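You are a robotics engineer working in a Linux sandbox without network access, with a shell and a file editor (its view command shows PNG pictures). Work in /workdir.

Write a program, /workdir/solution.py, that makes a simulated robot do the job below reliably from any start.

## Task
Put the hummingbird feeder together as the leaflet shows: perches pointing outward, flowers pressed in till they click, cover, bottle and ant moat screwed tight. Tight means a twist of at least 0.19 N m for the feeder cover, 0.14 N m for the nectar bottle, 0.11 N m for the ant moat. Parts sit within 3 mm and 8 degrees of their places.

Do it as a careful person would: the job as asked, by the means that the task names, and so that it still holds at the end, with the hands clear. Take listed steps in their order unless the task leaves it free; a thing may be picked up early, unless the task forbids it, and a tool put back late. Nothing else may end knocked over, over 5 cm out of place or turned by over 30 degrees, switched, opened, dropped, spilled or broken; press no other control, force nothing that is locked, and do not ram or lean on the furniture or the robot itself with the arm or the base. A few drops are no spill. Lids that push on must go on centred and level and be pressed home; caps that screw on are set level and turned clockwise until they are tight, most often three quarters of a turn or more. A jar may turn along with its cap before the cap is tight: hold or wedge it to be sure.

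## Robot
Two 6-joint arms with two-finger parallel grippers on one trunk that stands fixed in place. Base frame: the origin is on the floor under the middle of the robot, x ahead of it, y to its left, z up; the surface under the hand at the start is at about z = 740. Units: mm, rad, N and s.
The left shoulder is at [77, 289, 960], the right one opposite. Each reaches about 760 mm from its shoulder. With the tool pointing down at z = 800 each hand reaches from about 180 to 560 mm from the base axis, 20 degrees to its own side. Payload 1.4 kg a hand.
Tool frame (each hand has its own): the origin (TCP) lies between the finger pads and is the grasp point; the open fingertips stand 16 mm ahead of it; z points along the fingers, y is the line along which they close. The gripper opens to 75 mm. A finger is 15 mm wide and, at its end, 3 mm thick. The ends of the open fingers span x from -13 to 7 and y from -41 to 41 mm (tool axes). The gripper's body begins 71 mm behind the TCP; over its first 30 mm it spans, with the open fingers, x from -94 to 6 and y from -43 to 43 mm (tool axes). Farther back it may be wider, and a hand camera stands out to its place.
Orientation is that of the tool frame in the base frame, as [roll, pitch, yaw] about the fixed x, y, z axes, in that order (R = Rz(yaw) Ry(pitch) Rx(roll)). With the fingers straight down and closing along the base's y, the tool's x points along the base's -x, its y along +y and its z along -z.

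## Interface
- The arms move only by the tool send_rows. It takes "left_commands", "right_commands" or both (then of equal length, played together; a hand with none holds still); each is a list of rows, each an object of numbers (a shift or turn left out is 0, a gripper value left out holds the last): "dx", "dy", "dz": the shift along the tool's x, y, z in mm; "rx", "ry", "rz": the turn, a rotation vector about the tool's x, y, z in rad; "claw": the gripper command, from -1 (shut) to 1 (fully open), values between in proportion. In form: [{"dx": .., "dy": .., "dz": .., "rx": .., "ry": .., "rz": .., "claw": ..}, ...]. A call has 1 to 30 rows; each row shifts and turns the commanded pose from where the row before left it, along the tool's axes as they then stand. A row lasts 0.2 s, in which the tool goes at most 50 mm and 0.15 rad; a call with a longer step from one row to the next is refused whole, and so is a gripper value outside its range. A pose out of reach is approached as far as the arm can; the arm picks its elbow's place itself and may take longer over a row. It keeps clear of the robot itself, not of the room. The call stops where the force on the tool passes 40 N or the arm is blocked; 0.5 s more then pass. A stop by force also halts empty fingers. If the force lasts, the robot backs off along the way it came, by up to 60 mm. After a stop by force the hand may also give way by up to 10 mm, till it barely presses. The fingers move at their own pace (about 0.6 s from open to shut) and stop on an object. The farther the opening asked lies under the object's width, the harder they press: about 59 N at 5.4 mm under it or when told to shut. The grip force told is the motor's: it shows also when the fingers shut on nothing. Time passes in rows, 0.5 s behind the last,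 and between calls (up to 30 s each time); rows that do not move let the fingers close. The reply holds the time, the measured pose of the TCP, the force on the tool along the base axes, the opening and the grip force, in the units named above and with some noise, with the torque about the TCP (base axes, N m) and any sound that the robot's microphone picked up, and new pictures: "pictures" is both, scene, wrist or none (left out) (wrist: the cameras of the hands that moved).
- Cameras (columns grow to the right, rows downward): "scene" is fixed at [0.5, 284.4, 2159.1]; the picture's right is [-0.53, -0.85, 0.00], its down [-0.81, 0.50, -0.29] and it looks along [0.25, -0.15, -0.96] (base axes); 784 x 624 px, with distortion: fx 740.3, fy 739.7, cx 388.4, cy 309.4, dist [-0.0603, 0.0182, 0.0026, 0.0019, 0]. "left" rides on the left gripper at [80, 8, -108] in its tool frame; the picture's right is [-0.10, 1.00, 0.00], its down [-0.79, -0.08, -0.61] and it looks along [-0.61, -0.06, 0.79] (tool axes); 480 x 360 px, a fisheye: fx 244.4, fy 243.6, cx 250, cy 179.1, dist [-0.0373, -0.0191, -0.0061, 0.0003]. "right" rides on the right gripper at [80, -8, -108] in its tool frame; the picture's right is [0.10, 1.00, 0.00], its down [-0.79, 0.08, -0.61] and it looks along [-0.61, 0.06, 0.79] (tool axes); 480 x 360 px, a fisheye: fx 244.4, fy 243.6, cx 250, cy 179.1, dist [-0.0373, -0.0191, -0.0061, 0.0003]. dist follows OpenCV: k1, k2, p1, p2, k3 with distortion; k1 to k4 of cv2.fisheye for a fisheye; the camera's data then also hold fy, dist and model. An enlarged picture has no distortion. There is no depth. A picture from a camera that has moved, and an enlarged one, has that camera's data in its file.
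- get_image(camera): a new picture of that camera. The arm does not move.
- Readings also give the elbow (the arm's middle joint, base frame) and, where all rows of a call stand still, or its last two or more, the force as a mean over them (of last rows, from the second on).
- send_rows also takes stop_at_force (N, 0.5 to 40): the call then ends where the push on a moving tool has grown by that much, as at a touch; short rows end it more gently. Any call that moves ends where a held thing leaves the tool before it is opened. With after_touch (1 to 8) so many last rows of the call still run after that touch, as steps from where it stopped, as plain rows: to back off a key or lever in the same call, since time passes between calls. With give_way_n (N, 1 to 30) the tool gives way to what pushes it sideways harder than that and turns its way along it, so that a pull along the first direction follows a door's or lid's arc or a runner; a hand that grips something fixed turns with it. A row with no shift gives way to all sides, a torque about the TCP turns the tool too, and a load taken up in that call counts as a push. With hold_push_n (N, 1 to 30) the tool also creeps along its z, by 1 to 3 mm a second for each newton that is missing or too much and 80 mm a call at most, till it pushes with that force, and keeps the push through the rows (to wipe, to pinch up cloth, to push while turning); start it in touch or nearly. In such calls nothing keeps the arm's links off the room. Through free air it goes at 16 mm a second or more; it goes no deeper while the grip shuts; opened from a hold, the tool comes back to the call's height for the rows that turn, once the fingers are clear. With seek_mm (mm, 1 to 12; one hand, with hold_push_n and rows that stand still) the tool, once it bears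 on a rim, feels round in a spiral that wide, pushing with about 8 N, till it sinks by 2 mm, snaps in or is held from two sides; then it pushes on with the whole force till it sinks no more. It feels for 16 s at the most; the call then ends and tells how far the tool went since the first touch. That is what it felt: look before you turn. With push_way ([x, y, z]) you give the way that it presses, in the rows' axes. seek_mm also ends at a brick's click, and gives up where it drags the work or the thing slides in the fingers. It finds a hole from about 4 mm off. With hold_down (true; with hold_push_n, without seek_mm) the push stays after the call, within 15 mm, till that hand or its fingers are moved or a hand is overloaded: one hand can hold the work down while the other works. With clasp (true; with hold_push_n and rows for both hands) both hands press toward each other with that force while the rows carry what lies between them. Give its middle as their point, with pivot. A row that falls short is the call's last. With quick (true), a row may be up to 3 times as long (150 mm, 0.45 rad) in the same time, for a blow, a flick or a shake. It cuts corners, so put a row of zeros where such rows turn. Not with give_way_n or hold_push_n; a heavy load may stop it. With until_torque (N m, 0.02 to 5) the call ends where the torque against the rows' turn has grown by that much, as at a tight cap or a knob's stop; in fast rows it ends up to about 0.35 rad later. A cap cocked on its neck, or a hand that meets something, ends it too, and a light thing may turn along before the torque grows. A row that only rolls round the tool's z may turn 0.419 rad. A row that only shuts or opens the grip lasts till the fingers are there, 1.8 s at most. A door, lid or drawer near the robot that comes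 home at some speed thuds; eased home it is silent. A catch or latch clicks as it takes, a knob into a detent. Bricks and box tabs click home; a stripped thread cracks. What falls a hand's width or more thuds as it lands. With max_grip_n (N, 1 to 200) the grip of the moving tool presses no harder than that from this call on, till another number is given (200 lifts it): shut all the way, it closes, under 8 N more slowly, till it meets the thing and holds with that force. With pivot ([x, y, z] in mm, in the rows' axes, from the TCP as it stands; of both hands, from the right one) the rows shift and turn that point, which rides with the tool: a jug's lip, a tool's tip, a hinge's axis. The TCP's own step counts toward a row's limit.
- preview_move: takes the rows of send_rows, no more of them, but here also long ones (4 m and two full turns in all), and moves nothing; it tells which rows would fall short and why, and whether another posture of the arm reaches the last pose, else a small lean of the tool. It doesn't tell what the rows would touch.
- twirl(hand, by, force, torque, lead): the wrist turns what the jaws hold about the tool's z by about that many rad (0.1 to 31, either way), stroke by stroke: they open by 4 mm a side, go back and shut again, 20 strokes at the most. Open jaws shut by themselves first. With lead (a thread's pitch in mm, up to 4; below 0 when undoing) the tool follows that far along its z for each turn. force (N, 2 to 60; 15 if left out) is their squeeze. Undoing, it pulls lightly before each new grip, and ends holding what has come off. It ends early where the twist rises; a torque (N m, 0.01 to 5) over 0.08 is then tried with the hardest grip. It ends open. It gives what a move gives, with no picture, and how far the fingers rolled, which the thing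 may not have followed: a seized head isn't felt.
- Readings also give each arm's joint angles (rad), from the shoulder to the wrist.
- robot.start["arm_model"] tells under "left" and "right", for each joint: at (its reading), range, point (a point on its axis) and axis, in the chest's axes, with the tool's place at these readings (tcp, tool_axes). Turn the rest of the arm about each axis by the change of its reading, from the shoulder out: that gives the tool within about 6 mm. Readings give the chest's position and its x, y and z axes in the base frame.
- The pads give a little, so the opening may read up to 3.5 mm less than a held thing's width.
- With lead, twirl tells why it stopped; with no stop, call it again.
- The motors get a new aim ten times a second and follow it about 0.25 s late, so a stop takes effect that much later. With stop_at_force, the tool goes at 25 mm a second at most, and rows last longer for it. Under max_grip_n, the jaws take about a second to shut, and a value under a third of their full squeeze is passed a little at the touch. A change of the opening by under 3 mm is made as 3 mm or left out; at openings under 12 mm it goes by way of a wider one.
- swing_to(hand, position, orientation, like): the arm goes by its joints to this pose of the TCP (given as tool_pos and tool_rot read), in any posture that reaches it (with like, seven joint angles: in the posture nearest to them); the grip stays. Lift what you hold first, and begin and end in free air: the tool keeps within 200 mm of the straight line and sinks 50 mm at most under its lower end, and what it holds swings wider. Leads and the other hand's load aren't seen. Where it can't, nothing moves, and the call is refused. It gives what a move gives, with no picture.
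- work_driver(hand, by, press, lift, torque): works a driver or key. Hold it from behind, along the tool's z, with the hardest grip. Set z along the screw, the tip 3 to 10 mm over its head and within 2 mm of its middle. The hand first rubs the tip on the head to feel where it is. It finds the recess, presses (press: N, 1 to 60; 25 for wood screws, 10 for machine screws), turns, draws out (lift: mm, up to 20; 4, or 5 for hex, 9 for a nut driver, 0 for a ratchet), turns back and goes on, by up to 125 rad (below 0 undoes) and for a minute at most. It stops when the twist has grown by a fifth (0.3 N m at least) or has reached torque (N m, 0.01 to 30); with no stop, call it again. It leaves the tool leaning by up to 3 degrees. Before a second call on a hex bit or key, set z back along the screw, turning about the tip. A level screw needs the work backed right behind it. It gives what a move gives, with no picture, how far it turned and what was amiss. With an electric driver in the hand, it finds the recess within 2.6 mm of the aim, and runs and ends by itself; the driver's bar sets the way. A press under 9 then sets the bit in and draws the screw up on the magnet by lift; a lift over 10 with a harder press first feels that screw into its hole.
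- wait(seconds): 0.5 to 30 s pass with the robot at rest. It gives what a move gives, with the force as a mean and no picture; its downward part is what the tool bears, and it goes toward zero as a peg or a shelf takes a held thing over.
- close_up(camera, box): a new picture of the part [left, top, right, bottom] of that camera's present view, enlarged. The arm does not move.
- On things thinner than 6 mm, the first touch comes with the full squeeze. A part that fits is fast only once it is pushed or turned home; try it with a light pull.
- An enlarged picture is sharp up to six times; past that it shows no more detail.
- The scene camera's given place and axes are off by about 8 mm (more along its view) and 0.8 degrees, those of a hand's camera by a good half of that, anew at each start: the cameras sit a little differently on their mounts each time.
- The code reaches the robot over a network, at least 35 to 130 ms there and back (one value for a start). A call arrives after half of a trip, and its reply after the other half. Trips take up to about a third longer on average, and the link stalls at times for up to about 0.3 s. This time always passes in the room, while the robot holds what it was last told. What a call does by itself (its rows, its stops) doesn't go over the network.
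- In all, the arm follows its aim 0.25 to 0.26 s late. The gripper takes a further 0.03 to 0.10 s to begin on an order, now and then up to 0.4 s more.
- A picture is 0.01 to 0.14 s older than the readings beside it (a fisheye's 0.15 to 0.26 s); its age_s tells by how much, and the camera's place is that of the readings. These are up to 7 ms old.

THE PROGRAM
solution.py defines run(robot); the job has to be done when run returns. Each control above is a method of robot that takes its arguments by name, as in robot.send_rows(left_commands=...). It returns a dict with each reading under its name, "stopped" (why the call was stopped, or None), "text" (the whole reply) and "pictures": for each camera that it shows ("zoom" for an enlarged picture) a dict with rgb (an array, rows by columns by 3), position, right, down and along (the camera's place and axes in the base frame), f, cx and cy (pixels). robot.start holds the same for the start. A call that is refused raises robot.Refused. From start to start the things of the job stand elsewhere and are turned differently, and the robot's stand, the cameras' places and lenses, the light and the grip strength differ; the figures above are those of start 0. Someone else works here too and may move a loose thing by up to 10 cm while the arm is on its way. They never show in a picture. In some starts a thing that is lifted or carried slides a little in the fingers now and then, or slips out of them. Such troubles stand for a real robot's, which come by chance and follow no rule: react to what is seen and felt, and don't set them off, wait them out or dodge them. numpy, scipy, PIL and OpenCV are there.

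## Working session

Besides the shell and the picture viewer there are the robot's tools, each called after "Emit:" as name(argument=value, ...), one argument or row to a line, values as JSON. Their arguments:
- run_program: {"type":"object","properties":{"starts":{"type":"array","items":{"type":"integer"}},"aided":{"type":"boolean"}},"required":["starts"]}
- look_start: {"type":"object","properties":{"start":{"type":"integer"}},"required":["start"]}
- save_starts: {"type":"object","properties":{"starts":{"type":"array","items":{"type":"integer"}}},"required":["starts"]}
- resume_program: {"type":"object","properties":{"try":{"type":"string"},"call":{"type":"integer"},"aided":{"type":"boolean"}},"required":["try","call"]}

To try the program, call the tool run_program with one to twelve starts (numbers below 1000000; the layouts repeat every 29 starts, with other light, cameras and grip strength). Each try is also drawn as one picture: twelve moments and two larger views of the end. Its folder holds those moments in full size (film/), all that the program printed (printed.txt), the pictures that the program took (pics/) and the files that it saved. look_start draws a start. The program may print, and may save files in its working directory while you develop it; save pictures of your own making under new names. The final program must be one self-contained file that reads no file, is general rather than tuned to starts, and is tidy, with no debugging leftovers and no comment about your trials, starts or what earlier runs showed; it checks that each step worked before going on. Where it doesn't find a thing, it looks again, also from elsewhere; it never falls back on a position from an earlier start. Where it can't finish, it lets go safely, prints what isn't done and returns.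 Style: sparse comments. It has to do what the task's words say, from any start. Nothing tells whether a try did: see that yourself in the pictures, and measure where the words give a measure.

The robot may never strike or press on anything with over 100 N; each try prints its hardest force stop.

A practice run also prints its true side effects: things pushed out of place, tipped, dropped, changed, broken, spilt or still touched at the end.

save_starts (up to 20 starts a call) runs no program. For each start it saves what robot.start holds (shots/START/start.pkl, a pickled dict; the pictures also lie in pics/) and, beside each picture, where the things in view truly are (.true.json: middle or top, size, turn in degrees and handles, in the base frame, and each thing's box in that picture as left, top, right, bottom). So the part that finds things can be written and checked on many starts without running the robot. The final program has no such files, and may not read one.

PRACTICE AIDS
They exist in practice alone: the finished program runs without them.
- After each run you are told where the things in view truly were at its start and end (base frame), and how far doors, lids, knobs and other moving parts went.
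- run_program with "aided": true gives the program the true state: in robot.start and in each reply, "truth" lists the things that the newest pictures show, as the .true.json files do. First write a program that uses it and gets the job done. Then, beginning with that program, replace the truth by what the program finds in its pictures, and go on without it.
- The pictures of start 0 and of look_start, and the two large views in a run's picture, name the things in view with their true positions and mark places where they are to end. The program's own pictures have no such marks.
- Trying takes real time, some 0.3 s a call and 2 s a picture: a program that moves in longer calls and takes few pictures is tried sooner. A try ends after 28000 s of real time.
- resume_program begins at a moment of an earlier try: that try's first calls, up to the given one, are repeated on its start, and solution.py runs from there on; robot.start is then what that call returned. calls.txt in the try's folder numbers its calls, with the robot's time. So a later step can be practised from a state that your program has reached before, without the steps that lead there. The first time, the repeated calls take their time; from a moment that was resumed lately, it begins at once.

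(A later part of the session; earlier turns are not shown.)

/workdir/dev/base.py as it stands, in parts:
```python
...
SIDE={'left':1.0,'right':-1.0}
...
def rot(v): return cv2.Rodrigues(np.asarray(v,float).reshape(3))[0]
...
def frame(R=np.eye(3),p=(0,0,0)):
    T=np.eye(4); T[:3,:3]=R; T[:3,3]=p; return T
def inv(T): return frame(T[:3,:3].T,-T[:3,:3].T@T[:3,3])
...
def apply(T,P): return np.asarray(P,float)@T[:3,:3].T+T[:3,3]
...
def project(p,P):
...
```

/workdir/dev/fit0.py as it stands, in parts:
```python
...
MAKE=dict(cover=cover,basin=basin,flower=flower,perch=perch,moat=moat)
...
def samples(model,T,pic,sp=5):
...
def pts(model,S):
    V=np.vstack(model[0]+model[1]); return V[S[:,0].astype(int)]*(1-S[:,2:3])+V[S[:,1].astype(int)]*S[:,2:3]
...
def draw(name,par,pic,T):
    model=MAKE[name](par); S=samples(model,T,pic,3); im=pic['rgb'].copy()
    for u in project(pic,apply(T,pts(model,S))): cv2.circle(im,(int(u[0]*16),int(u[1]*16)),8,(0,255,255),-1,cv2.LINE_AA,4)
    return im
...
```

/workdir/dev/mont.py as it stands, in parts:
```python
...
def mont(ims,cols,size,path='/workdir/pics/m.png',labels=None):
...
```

View /workdir/pics/m.png

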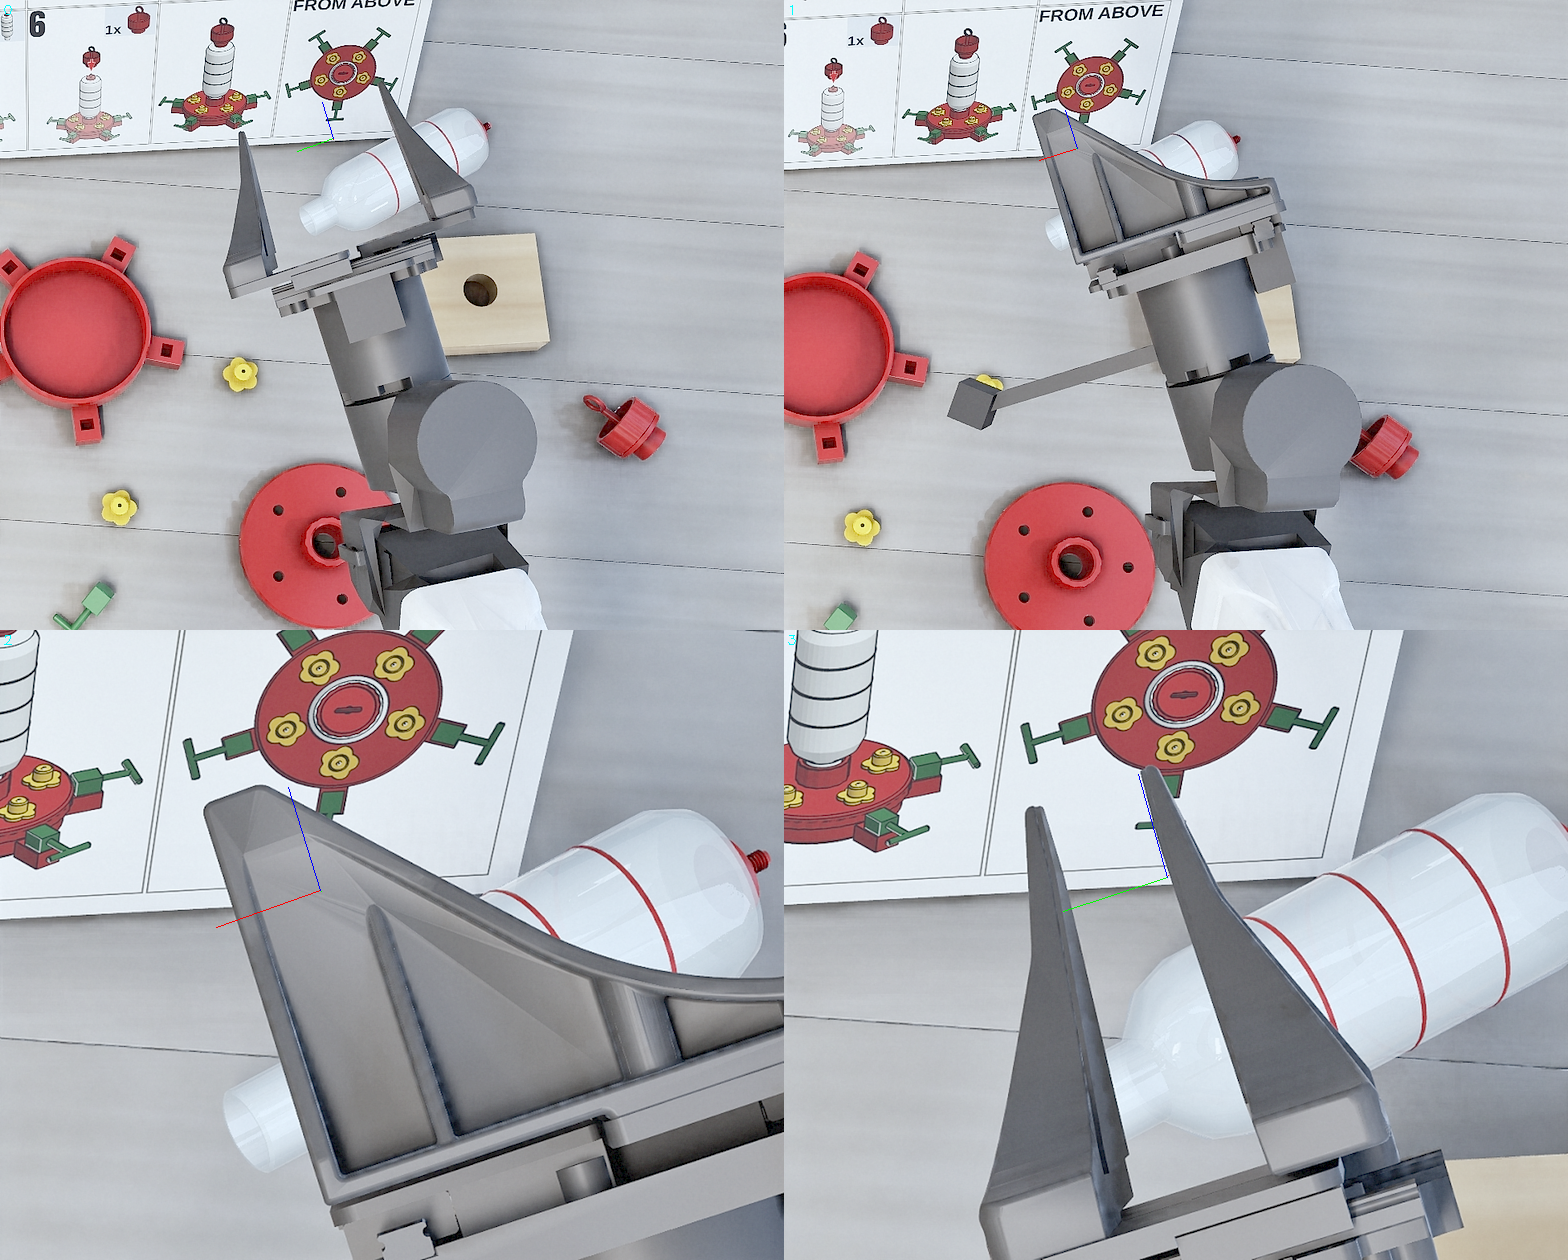

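View /workdir/pics/m3.png

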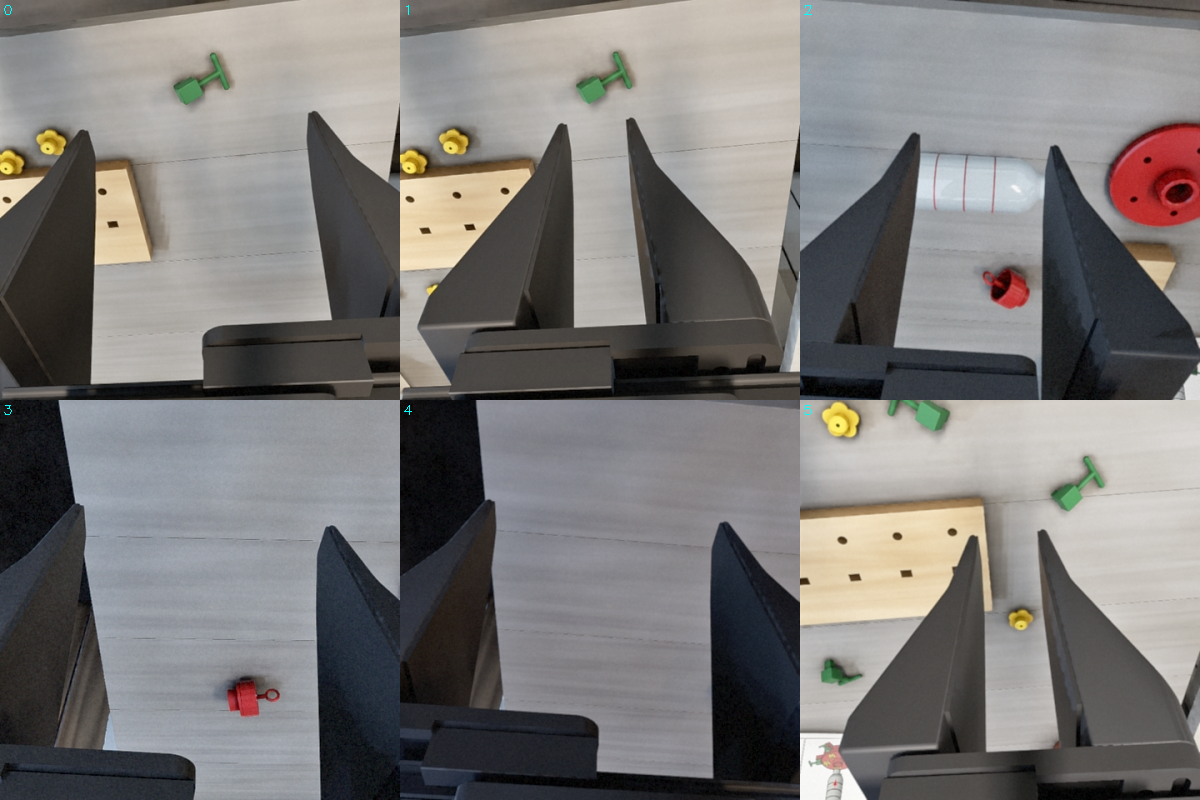

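```bash
cd /workdir
cd dev; cat > g4.py <<'E'
import fit0; from fit0 import *; from mont import mont
from scipy.optimize import least_squares
NOM={'left':frame(rot([-0.4955,-0.5472,1.6019]),(79.8,8,-108.1)),'right':frame(rot([-0.5334,-0.4834,1.4164]),(79.8,-8,-108.8))}
def finger(p,w):
    st=[(16,6,p['b0'],p['t0'],p['g0']),(15,7,p['b0']-1,p['t0']+.2,p['g0']),(p['z1'],p['f1'],p['b1'],p['t1'],p['g1']),(-28,p['f2'],p['b2'],p['t2'],p['g2']),(-48,p['f3'],p['b3'],p['t3'],p['g3'])]
    out=[]
    for s in (1,-1):
        for seg in (st[:3],st[2:4],st[3:5]):
            out.append(np.array([(x,s*(w/2+y),z) for z,f,b,t,g in seg for x,y in ((f,g),(b,g),(f,t),(f-3,t))]))
    return out,[]
P=dict(b0=-5,t0=2.7,g0=0,z1=-8,f1=8,b1=-27,t1=6,g1=0,f2=9,b2=-46,t2=13.5,g2=0,f3=9.7,b3=-80,t3=21,g3=0)
G=[]
for s in (8,10,18,2):
    L=[l for l in pickle.load(open(f'../runs/008_start{s}/log.pkl','rb')) if l['tag']=='finger']
    for h in SIDE: G.append((h,[(l['pic'],l['w']) for l in L if l['cam']==h]))
def meas(pic,u,N,rng):
    v=cv2.GaussianBlur(pic['rgb'].astype(np.float32).mean(2),(0,0),.8); s=np.arange(-rng-2,rng+2.1,.5); Q=u[:,None]+s[None,:,None]*N[:,None]
    pr=map_coordinates(v,[Q[...,1],Q[...,0]],order=1,mode='nearest'); d=(pr[:,6:-2]-pr[:,2:-6]); sc=s[4:-4]; w=d*(pr[:,8:]>1.4*pr[:,:-8])*(pr[:,:-8]<95)*np.exp(-.5*(sc/rng)**2)
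    k=np.clip(w.argmax(1),1,len(sc)-2); i=np.arange(len(k)); a,b,c=d[i,k-1],d[i,k],d[i,k+1]; x=sc[k]+.5*np.clip(.5*(a-c)/np.minimum(a-2*b+c,-1e-6),-1,1)
    return u+x[:,None]*N,(w[i,k]>15)&(u.min(1)>4)&(u.max(1)<475)
keys=['t0','g0','z1','f1','b1','t1','g1','f2','b2','t2','g2','b3','t3']; x=np.zeros(6*len(G)+len(keys))
def Tof(x,i): return inv(frame(np.eye(3),x[6*i:6*i+3])@NOM[G[i][0]]@frame(rot(x[6*i+3:6*i+6]/57.3)))
def par(x): return {**P,**{k:P[k]+v for k,v in zip(keys,x[6*len(G):])}}
for rng in (45,30,20,12,8,5,4,3,3):
    data=[]
    for i,(h,vs) in enumerate(G):
        for pic,w in vs:
            m=finger(par(x),w); T=Tof(x,i); S=samples(m,T,pic,6); X=pts(m,S); S=S[X[:,2]>-40]; X=pts(m,S); u,ok=meas(pic,project(pic,apply(T,X)),S[:,3:5],rng); data.append((i,pic,w,S[ok],u[ok]))
    def res(x):
        p=par(x); r=[((project(pic,apply(Tof(x,i),pts(finger(p,w),S)))-u)*S[:,3:5]).sum(1) for i,pic,w,S,u in data]
        return np.concatenate(r+[x[:6*len(G)]/np.tile([4,4,4,.3,.3,.3],len(G))*(3 if rng<10 else 30),x[6*len(G):]*(1 if rng<10 else 100)])
    x=least_squares(res,x,loss='cauchy',f_scale=rng/4,max_nfev=6).x
print(np.median(abs(res(x))),{k:round(float(v),2) for k,v in par(x).items()}); print(x[:48].reshape(-1,6)); print(x[:48].reshape(-1,6).mean(0))
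ims=[]
for i,j in ((0,0),(0,2),(1,1),(6,2)):
    pic,w=G[i][1][j]; MAKE['f']=lambda p:finger(p,w); ims.append(draw('f',par(x),pic,Tof(x,i))[60:420])
mont(ims,2,(480,360))
E
OMP_NUM_THREADS=1 python3 g4.py
```

```text
0.2168498466378302 {'b0': -5.0, 't0': 2.54, 'g0': 0.02, 'z1': -10.4, 'f1': 7.15, 'b1': -26.03, 't1': 7.51, 'g1': 0.5, 'f2': 8.02, 'b2': -42.77, 't2': 14.38, 'g2': 2.01, 'f3': 9.7, 'b3': -47.53, 't3': 21.84, 'g3': 0.0}
[[ 3.16  1.2  -0.83 -1.28 -0.08 -0.26]
 [ 9.46  4.97  1.37 -0.95 -0.01 -0.45]
 [ 1.28 -3.35  8.32 -1.62  0.22 -0.2 ]
 [-4.58  0.39  9.94 -1.43 -0.47 -0.19]
 [ 2.29 -1.76  6.6  -1.89  0.08 -0.17]
 [-0.65 -0.55  0.4  -1.34 -0.51 -0.56]
 [ 6.77 -3.71  2.46 -1.45  0.47 -0.13]
 [ 6.46 -0.68  0.34 -1.73  0.27 -0.05]]
[ 3.02 -0.44  3.58 -1.46 -0.   -0.25]
```

```bash
cd /workdir; ls -la . dev runs shots | head -120; cat dev/base.py
```

```text
.:
total 44
drwxr-xr-x  7 agent agent 4096 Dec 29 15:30 .
drwxr-xr-x 22 root  root  4096 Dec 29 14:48 ..
drwxr-xr-x  3 agent agent 4096 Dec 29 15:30 dev
-rw-r--r--  1 agent agent  913 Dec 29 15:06 kin0.py
drwxr-xr-x  2 agent agent 4096 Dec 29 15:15 pics
drwxr-xr-x 13 agent agent 4096 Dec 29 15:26 runs
drwxr-xr-x 34 agent agent 4096 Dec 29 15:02 shots
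-rw-r--r--  1 agent agent  865 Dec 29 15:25 solution.py
drwxr-xr-x  3 agent agent 4096 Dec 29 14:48 start0
-rw-r--r--  1 agent agent  822 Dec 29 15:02 summ.py

dev:
total 1100
drwxr-xr-x 3 agent agent   4096 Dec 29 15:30 .
drwxr-xr-x 7 agent agent   4096 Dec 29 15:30 ..
drwxr-xr-x 2 agent agent   4096 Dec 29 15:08 __pycache__
-rw-r--r-- 1 agent agent    622 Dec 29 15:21 a.txt
-rw-r--r-- 1 agent agent    814 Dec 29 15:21 b.txt
-rw-r--r-- 1 agent agent   5256 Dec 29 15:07 base.py
-rw-r--r-- 1 agent agent 277073 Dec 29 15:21 cal10.pkl
-rw-r--r-- 1 agent agent 228445 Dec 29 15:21 cal18.pkl
-rw-r--r-- 1 agent agent 278145 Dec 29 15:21 cal2.pkl
-rw-r--r-- 1 agent agent 278296 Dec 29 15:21 cal8.pkl
-rw-r--r-- 1 agent agent   8028 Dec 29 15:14 fit0.py
-rw-r--r-- 1 agent agent   1719 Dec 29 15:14 g1.py
-rw-r--r-- 1 agent agent   1667 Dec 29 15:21 g2.py
-rw-r--r-- 1 agent agent   2091 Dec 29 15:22 g3.py
-rw-r--r-- 1 agent agent   2741 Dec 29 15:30 g4.py
-rw-r--r-- 1 agent agent    658 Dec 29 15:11 mont.py
-rw-r--r-- 1 agent agent    805 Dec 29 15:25 v1.py

runs:
total 52
drwxr-xr-x 13 agent agent 4096 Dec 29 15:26 .
drwxr-xr-x  7 agent agent 4096 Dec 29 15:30 ..
drwxr-xr-x  3 agent agent 4096 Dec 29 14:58 002_start1
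drwxr-xr-x  4 agent agent 4096 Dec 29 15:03 004_start1
drwxr-xr-x  4 agent agent 4096 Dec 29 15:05 005_start1
drwxr-xr-x  4 agent agent 4096 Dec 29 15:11 006_start1
drwxr-xr-x  4 agent agent 4096 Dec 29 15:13 007_start1
drwxr-xr-x  4 agent agent 4096 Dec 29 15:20 008_start10
drwxr-xr-x  4 agent agent 4096 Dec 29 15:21 008_start18
drwxr-xr-x  4 agent agent 4096 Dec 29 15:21 008_start2
drwxr-xr-x  4 agent agent 4096 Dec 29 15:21 008_start8
drwxr-xr-x  4 agent agent 4096 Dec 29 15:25 009_start1
drwxr-xr-x  4 agent agent 4096 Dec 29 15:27 010_start1

shots:
total 136
drwxr-xr-x 34 agent agent 4096 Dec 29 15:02 .
drwxr-xr-x  7 agent agent 4096 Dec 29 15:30 ..
drwxr-xr-x  3 agent agent 4096 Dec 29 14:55 0
drwxr-xr-x  3 agent agent 4096 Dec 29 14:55 1
drwxr-xr-x  3 agent agent 4096 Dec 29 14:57 10
drwxr-xr-x  3 agent agent 4096 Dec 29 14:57 11
drwxr-xr-x  3 agent agent 4096 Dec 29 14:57 12
drwxr-xr-x  3 agent agent 4096 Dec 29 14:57 13
drwxr-xr-x  3 agent agent 4096 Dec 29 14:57 14
drwxr-xr-x  3 agent agent 4096 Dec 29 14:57 15
drwxr-xr-x  3 agent agent 4096 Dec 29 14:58 16
drwxr-xr-x  3 agent agent 4096 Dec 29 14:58 17
drwxr-xr-x  3 agent agent 4096 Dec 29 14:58 18
drwxr-xr-x  3 agent agent 4096 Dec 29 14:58 19
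drwxr-xr-x  3 agent agent 4096 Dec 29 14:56 2
drwxr-xr-x  3 agent agent 4096 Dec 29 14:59 20
drwxr-xr-x  3 agent agent 4096 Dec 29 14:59 21
drwxr-xr-x  3 agent agent 4096 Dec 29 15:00 22
drwxr-xr-x  3 agent agent 4096 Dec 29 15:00 23
drwxr-xr-x  3 agent agent 4096 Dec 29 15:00 24
drwxr-xr-x  3 agent agent 4096 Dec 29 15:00 25
drwxr-xr-x  3 agent agent 4096 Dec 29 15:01 26
drwxr-xr-x  3 agent agent 4096 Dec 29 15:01 27
drwxr-xr-x  3 agent agent 4096 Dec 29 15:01 28
drwxr-xr-x  3 agent agent 4096 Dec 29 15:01 29
drwxr-xr-x  3 agent agent 4096 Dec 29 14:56 3
drwxr-xr-x  3 agent agent 4096 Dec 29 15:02 30
drwxr-xr-x  3 agent agent 4096 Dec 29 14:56 4
drwxr-xr-x  3 agent agent 4096 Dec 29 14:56 5
drwxr-xr-x  3 agent agent 4096 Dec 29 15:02 58
drwxr-xr-x  3 agent agent 4096 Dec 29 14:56 6
drwxr-xr-x  3 agent agent 4096 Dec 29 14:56 7
drwxr-xr-x  3 agent agent 4096 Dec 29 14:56 8
drwxr-xr-x  3 agent agent 4096 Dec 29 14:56 9
import numpy as np, cv2, pickle
from scipy.spatial.transform import Rotation
np.set_printoptions(precision=2,suppress=True,linewidth=170)
SIDE={'left':1.0,'right':-1.0}
LO=np.array([-2.583,-1.535,0.30,-1.535,-1.535,-2.059]); HI=np.array([2.583,2.059,3.05,1.535,1.535,2.059])
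def unit(v): v=np.asarray(v,float); return v/np.linalg.norm(v,axis=-1,keepdims=True)
def rot(v): return cv2.Rodrigues(np.asarray(v,float).reshape(3))[0]
def rotvec(R): return Rotation.from_matrix(R).as_rotvec()
def rx(a): return rot([a,0,0])
def ry(a): return rot([0,a,0])
def rz(a): return rot([0,0,a])
def frame(R=np.eye(3),p=(0,0,0)):
    T=np.eye(4); T[:3,:3]=R; T[:3,3]=p; return T
def inv(T): return frame(T[:3,:3].T,-T[:3,:3].T@T[:3,3])
def shift(x=0,y=0,z=0): return frame(p=(x,y,z))
def apply(T,P): return np.asarray(P,float)@T[:3,:3].T+T[:3,3]
DOWN=np.diag([-1.,1,-1])
def down(p,yaw=0,pitch=0): return frame(rz(yaw)@ry(-pitch)@DOWN,p)
def links(h,q):
    T=frame(rz(q[0]),(60,300*SIDE[h],960)); out=[T]
    for R,p in ((ry(q[1]),(20,0,0)),(ry(q[2]),(0,0,264)),(ry(q[3]),(-60,0,245)),(rx(q[4]),(0,0,74)),(rz(q[5]),(0,0,35.3)),(np.eye(3),(44,0,131))):
        T=T@frame(R,p); out.append(T)
    return out
def fk(h,q): return links(h,q)[-1]
def joints(h,a):
    s=SIDE[h]; return np.array([-s*a[0],a[1],a[3],a[4],-s*(a[5]-np.pi/2),-s*a[6]])
def ik(h,T):
    w=T[:3,3]-44*T[:3,0]-166.3*T[:3,2]-[60,300*SIDE[h],960]
    q0=np.arctan2(w[1],w[0]); R=rz(-q0)@T[:3,:3]
    a=-np.arcsin(np.clip(R[1,2],-1,1)); phi=np.arctan2(R[0,2],R[2,2])%(2*np.pi); b=np.arctan2(R[1,0],R[1,1])
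    u=np.hypot(w[0],w[1])-20-74*np.sin(phi); v=w[2]-74*np.cos(phi)
    l1,l2,off=264,np.hypot(60,245),np.arctan2(60,245)
    c=(u*u+v*v-l1*l1-l2*l2)/(2*l1*l2)
    if abs(c)>1: return None
    e=np.arccos(c); q1=np.arctan2(u,v)-np.arctan2(l2*np.sin(e),l1+l2*c); q2=e+off
    q=np.array([q0,q1,q2,phi-q1-q2,a,b])
    return q if np.all(q>LO) and np.all(q<HI) else None
def reading(r,h): return frame(Rotation.from_euler('xyz',r[h+'_tool_rot']).as_matrix(),r[h+'_tool_pos'])
def campose(p): return frame(np.array([p['right'],p['down'],p['along']]).T,p['position'])
def project(p,P):
    P=np.atleast_2d(P); x,y,z=P.T
    if p.get('model')=='fisheye':
        r=np.hypot(x,y)+1e-9; t=np.arctan2(r,z); k=p['dist']; d=t*(1+k[0]*t**2+k[1]*t**4+k[2]*t**6+k[3]*t**8)/r; x,y=x*d,y*d
    else:
        x,y=x/z,y/z
        if 'dist' in p:
            k=p['dist']; r=x*x+y*y; g=1+k[0]*r+k[1]*r*r
            x,y=x*g+2*k[2]*x*y+k[3]*(r+2*x*x),y*g+k[2]*(r+2*y*y)+2*k[3]*x*y
    return np.c_[p['f']*x+p['cx'],p.get('fy',p['f'])*y+p['cy']]
class Bot:
    def __init__(s,robot):
        s.robot=robot; s.r=robot.start; s.cmd={h:reading(s.r,h) for h in SIDE}; s.log=[]
        s.cams={c:p for c,p in robot.start['pictures'].items()}
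        s.mount={h:inv(reading(s.r,h))@campose(s.cams[h]) for h in SIDE if h in s.cams}
    def T(s,h): return reading(s.r,h)
    def q(s,h): return joints(h,s.r[h+'_joint angles'])
    def rows(s,h,path,claw=None,**kw):
        rows=[]; A=s.cmd[h]
        for B in path:
            D=inv(A)@B; rows.append(dict(zip(('dx','dy','dz','rx','ry','rz'),map(float,[*D[:3,3],*rotvec(D[:3,:3])])))); A=B
        if claw is not None: rows[0]['claw']=claw
        for i in range(0,len(rows),30):
            s.r=s.robot.send_rows(**{h+'_commands':rows[i:i+30]},**kw)
            if s.r['stopped']: print('STOP',s.r['stopped']); s.cmd[h]=s.T(h); return s.r
        s.cmd[h]=A; return s.r
    def line(s,h,B,step=35,turn=0.12,**kw):
        A=s.cmd[h]; v=rotvec(A[:3,:3].T@B[:3,:3]); d=B[:3,3]-A[:3,3]
        n=int(max(np.linalg.norm(d)/step,np.linalg.norm(v)/turn))+1
        return s.rows(h,[frame(A[:3,:3]@rot(v*t),A[:3,3]+d*t) for t in np.arange(1,n+1)/n],**kw)
    def jmove(s,h,B,**kw):
        a,b=ik(h,s.cmd[h]),ik(h,B)
        if a is None or b is None: print('NOIK',a,b); return None
        n=1
        while True:
            path=[s.cmd[h]]+[fk(h,a+(b-a)*t) for t in np.arange(1,n+1)/n]
            if all(np.linalg.norm(A[:3,3]-C[:3,3])<40 and np.linalg.norm(rotvec(A[:3,:3].T@C[:3,:3]))<0.14 for A,C in zip(path,path[1:])): break
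            n+=1
        return s.rows(h,path[1:],**kw)
    def claw(s,h,w,**kw): return s.rows(h,[s.cmd[h]],claw=w/37.5-1,**kw)
    def zoom(s,c,P,rad,tag=''):
        C=s.T(c)@s.mount[c] if c in SIDE else campose(s.cams[c])
        Pc=apply(inv(C),P); p=s.cams[c]; u=project(p,Pc)[0]; k=rad/np.linalg.norm(Pc)*p['f']
        H,W=p['rgb'].shape[:2]
        box=[int(max(0,u[0]-k)),int(max(0,u[1]-k)),int(min(W,u[0]+k)),int(min(H,u[1]+k))]
        if box[2]-box[0]<10 or box[3]-box[1]<10: return None
        r=s.robot.close_up(camera=c,box=box); z=r['pictures']['zoom']
        s.log.append(dict(tag=tag,cam=c,pic=z,r={k:v for k,v in s.r.items() if k!='pictures'},truth=r.get('truth'),box=box)); return z
    def full(s,c,tag=''):
        r=s.robot.get_image(camera=c); z=r['pictures'][c]
        s.log.append(dict(tag=tag,cam=c,pic=z,r={k:v for k,v in s.r.items() if k!='pictures'},truth=r.get('truth'))); return z
    def save(s): pickle.dump(s.log,open('log.pkl','wb'))
def look_pose(b,h,P,dist,yaw,pitch,aim=(20,0,16)):
    c=b.mount[h][:3,3]; t=c+unit(np.array(aim)-c)*dist
    T=down((0,0,0),yaw,pitch); T[:3,3]=np.array(P)-T[:3,:3]@t; return T
```

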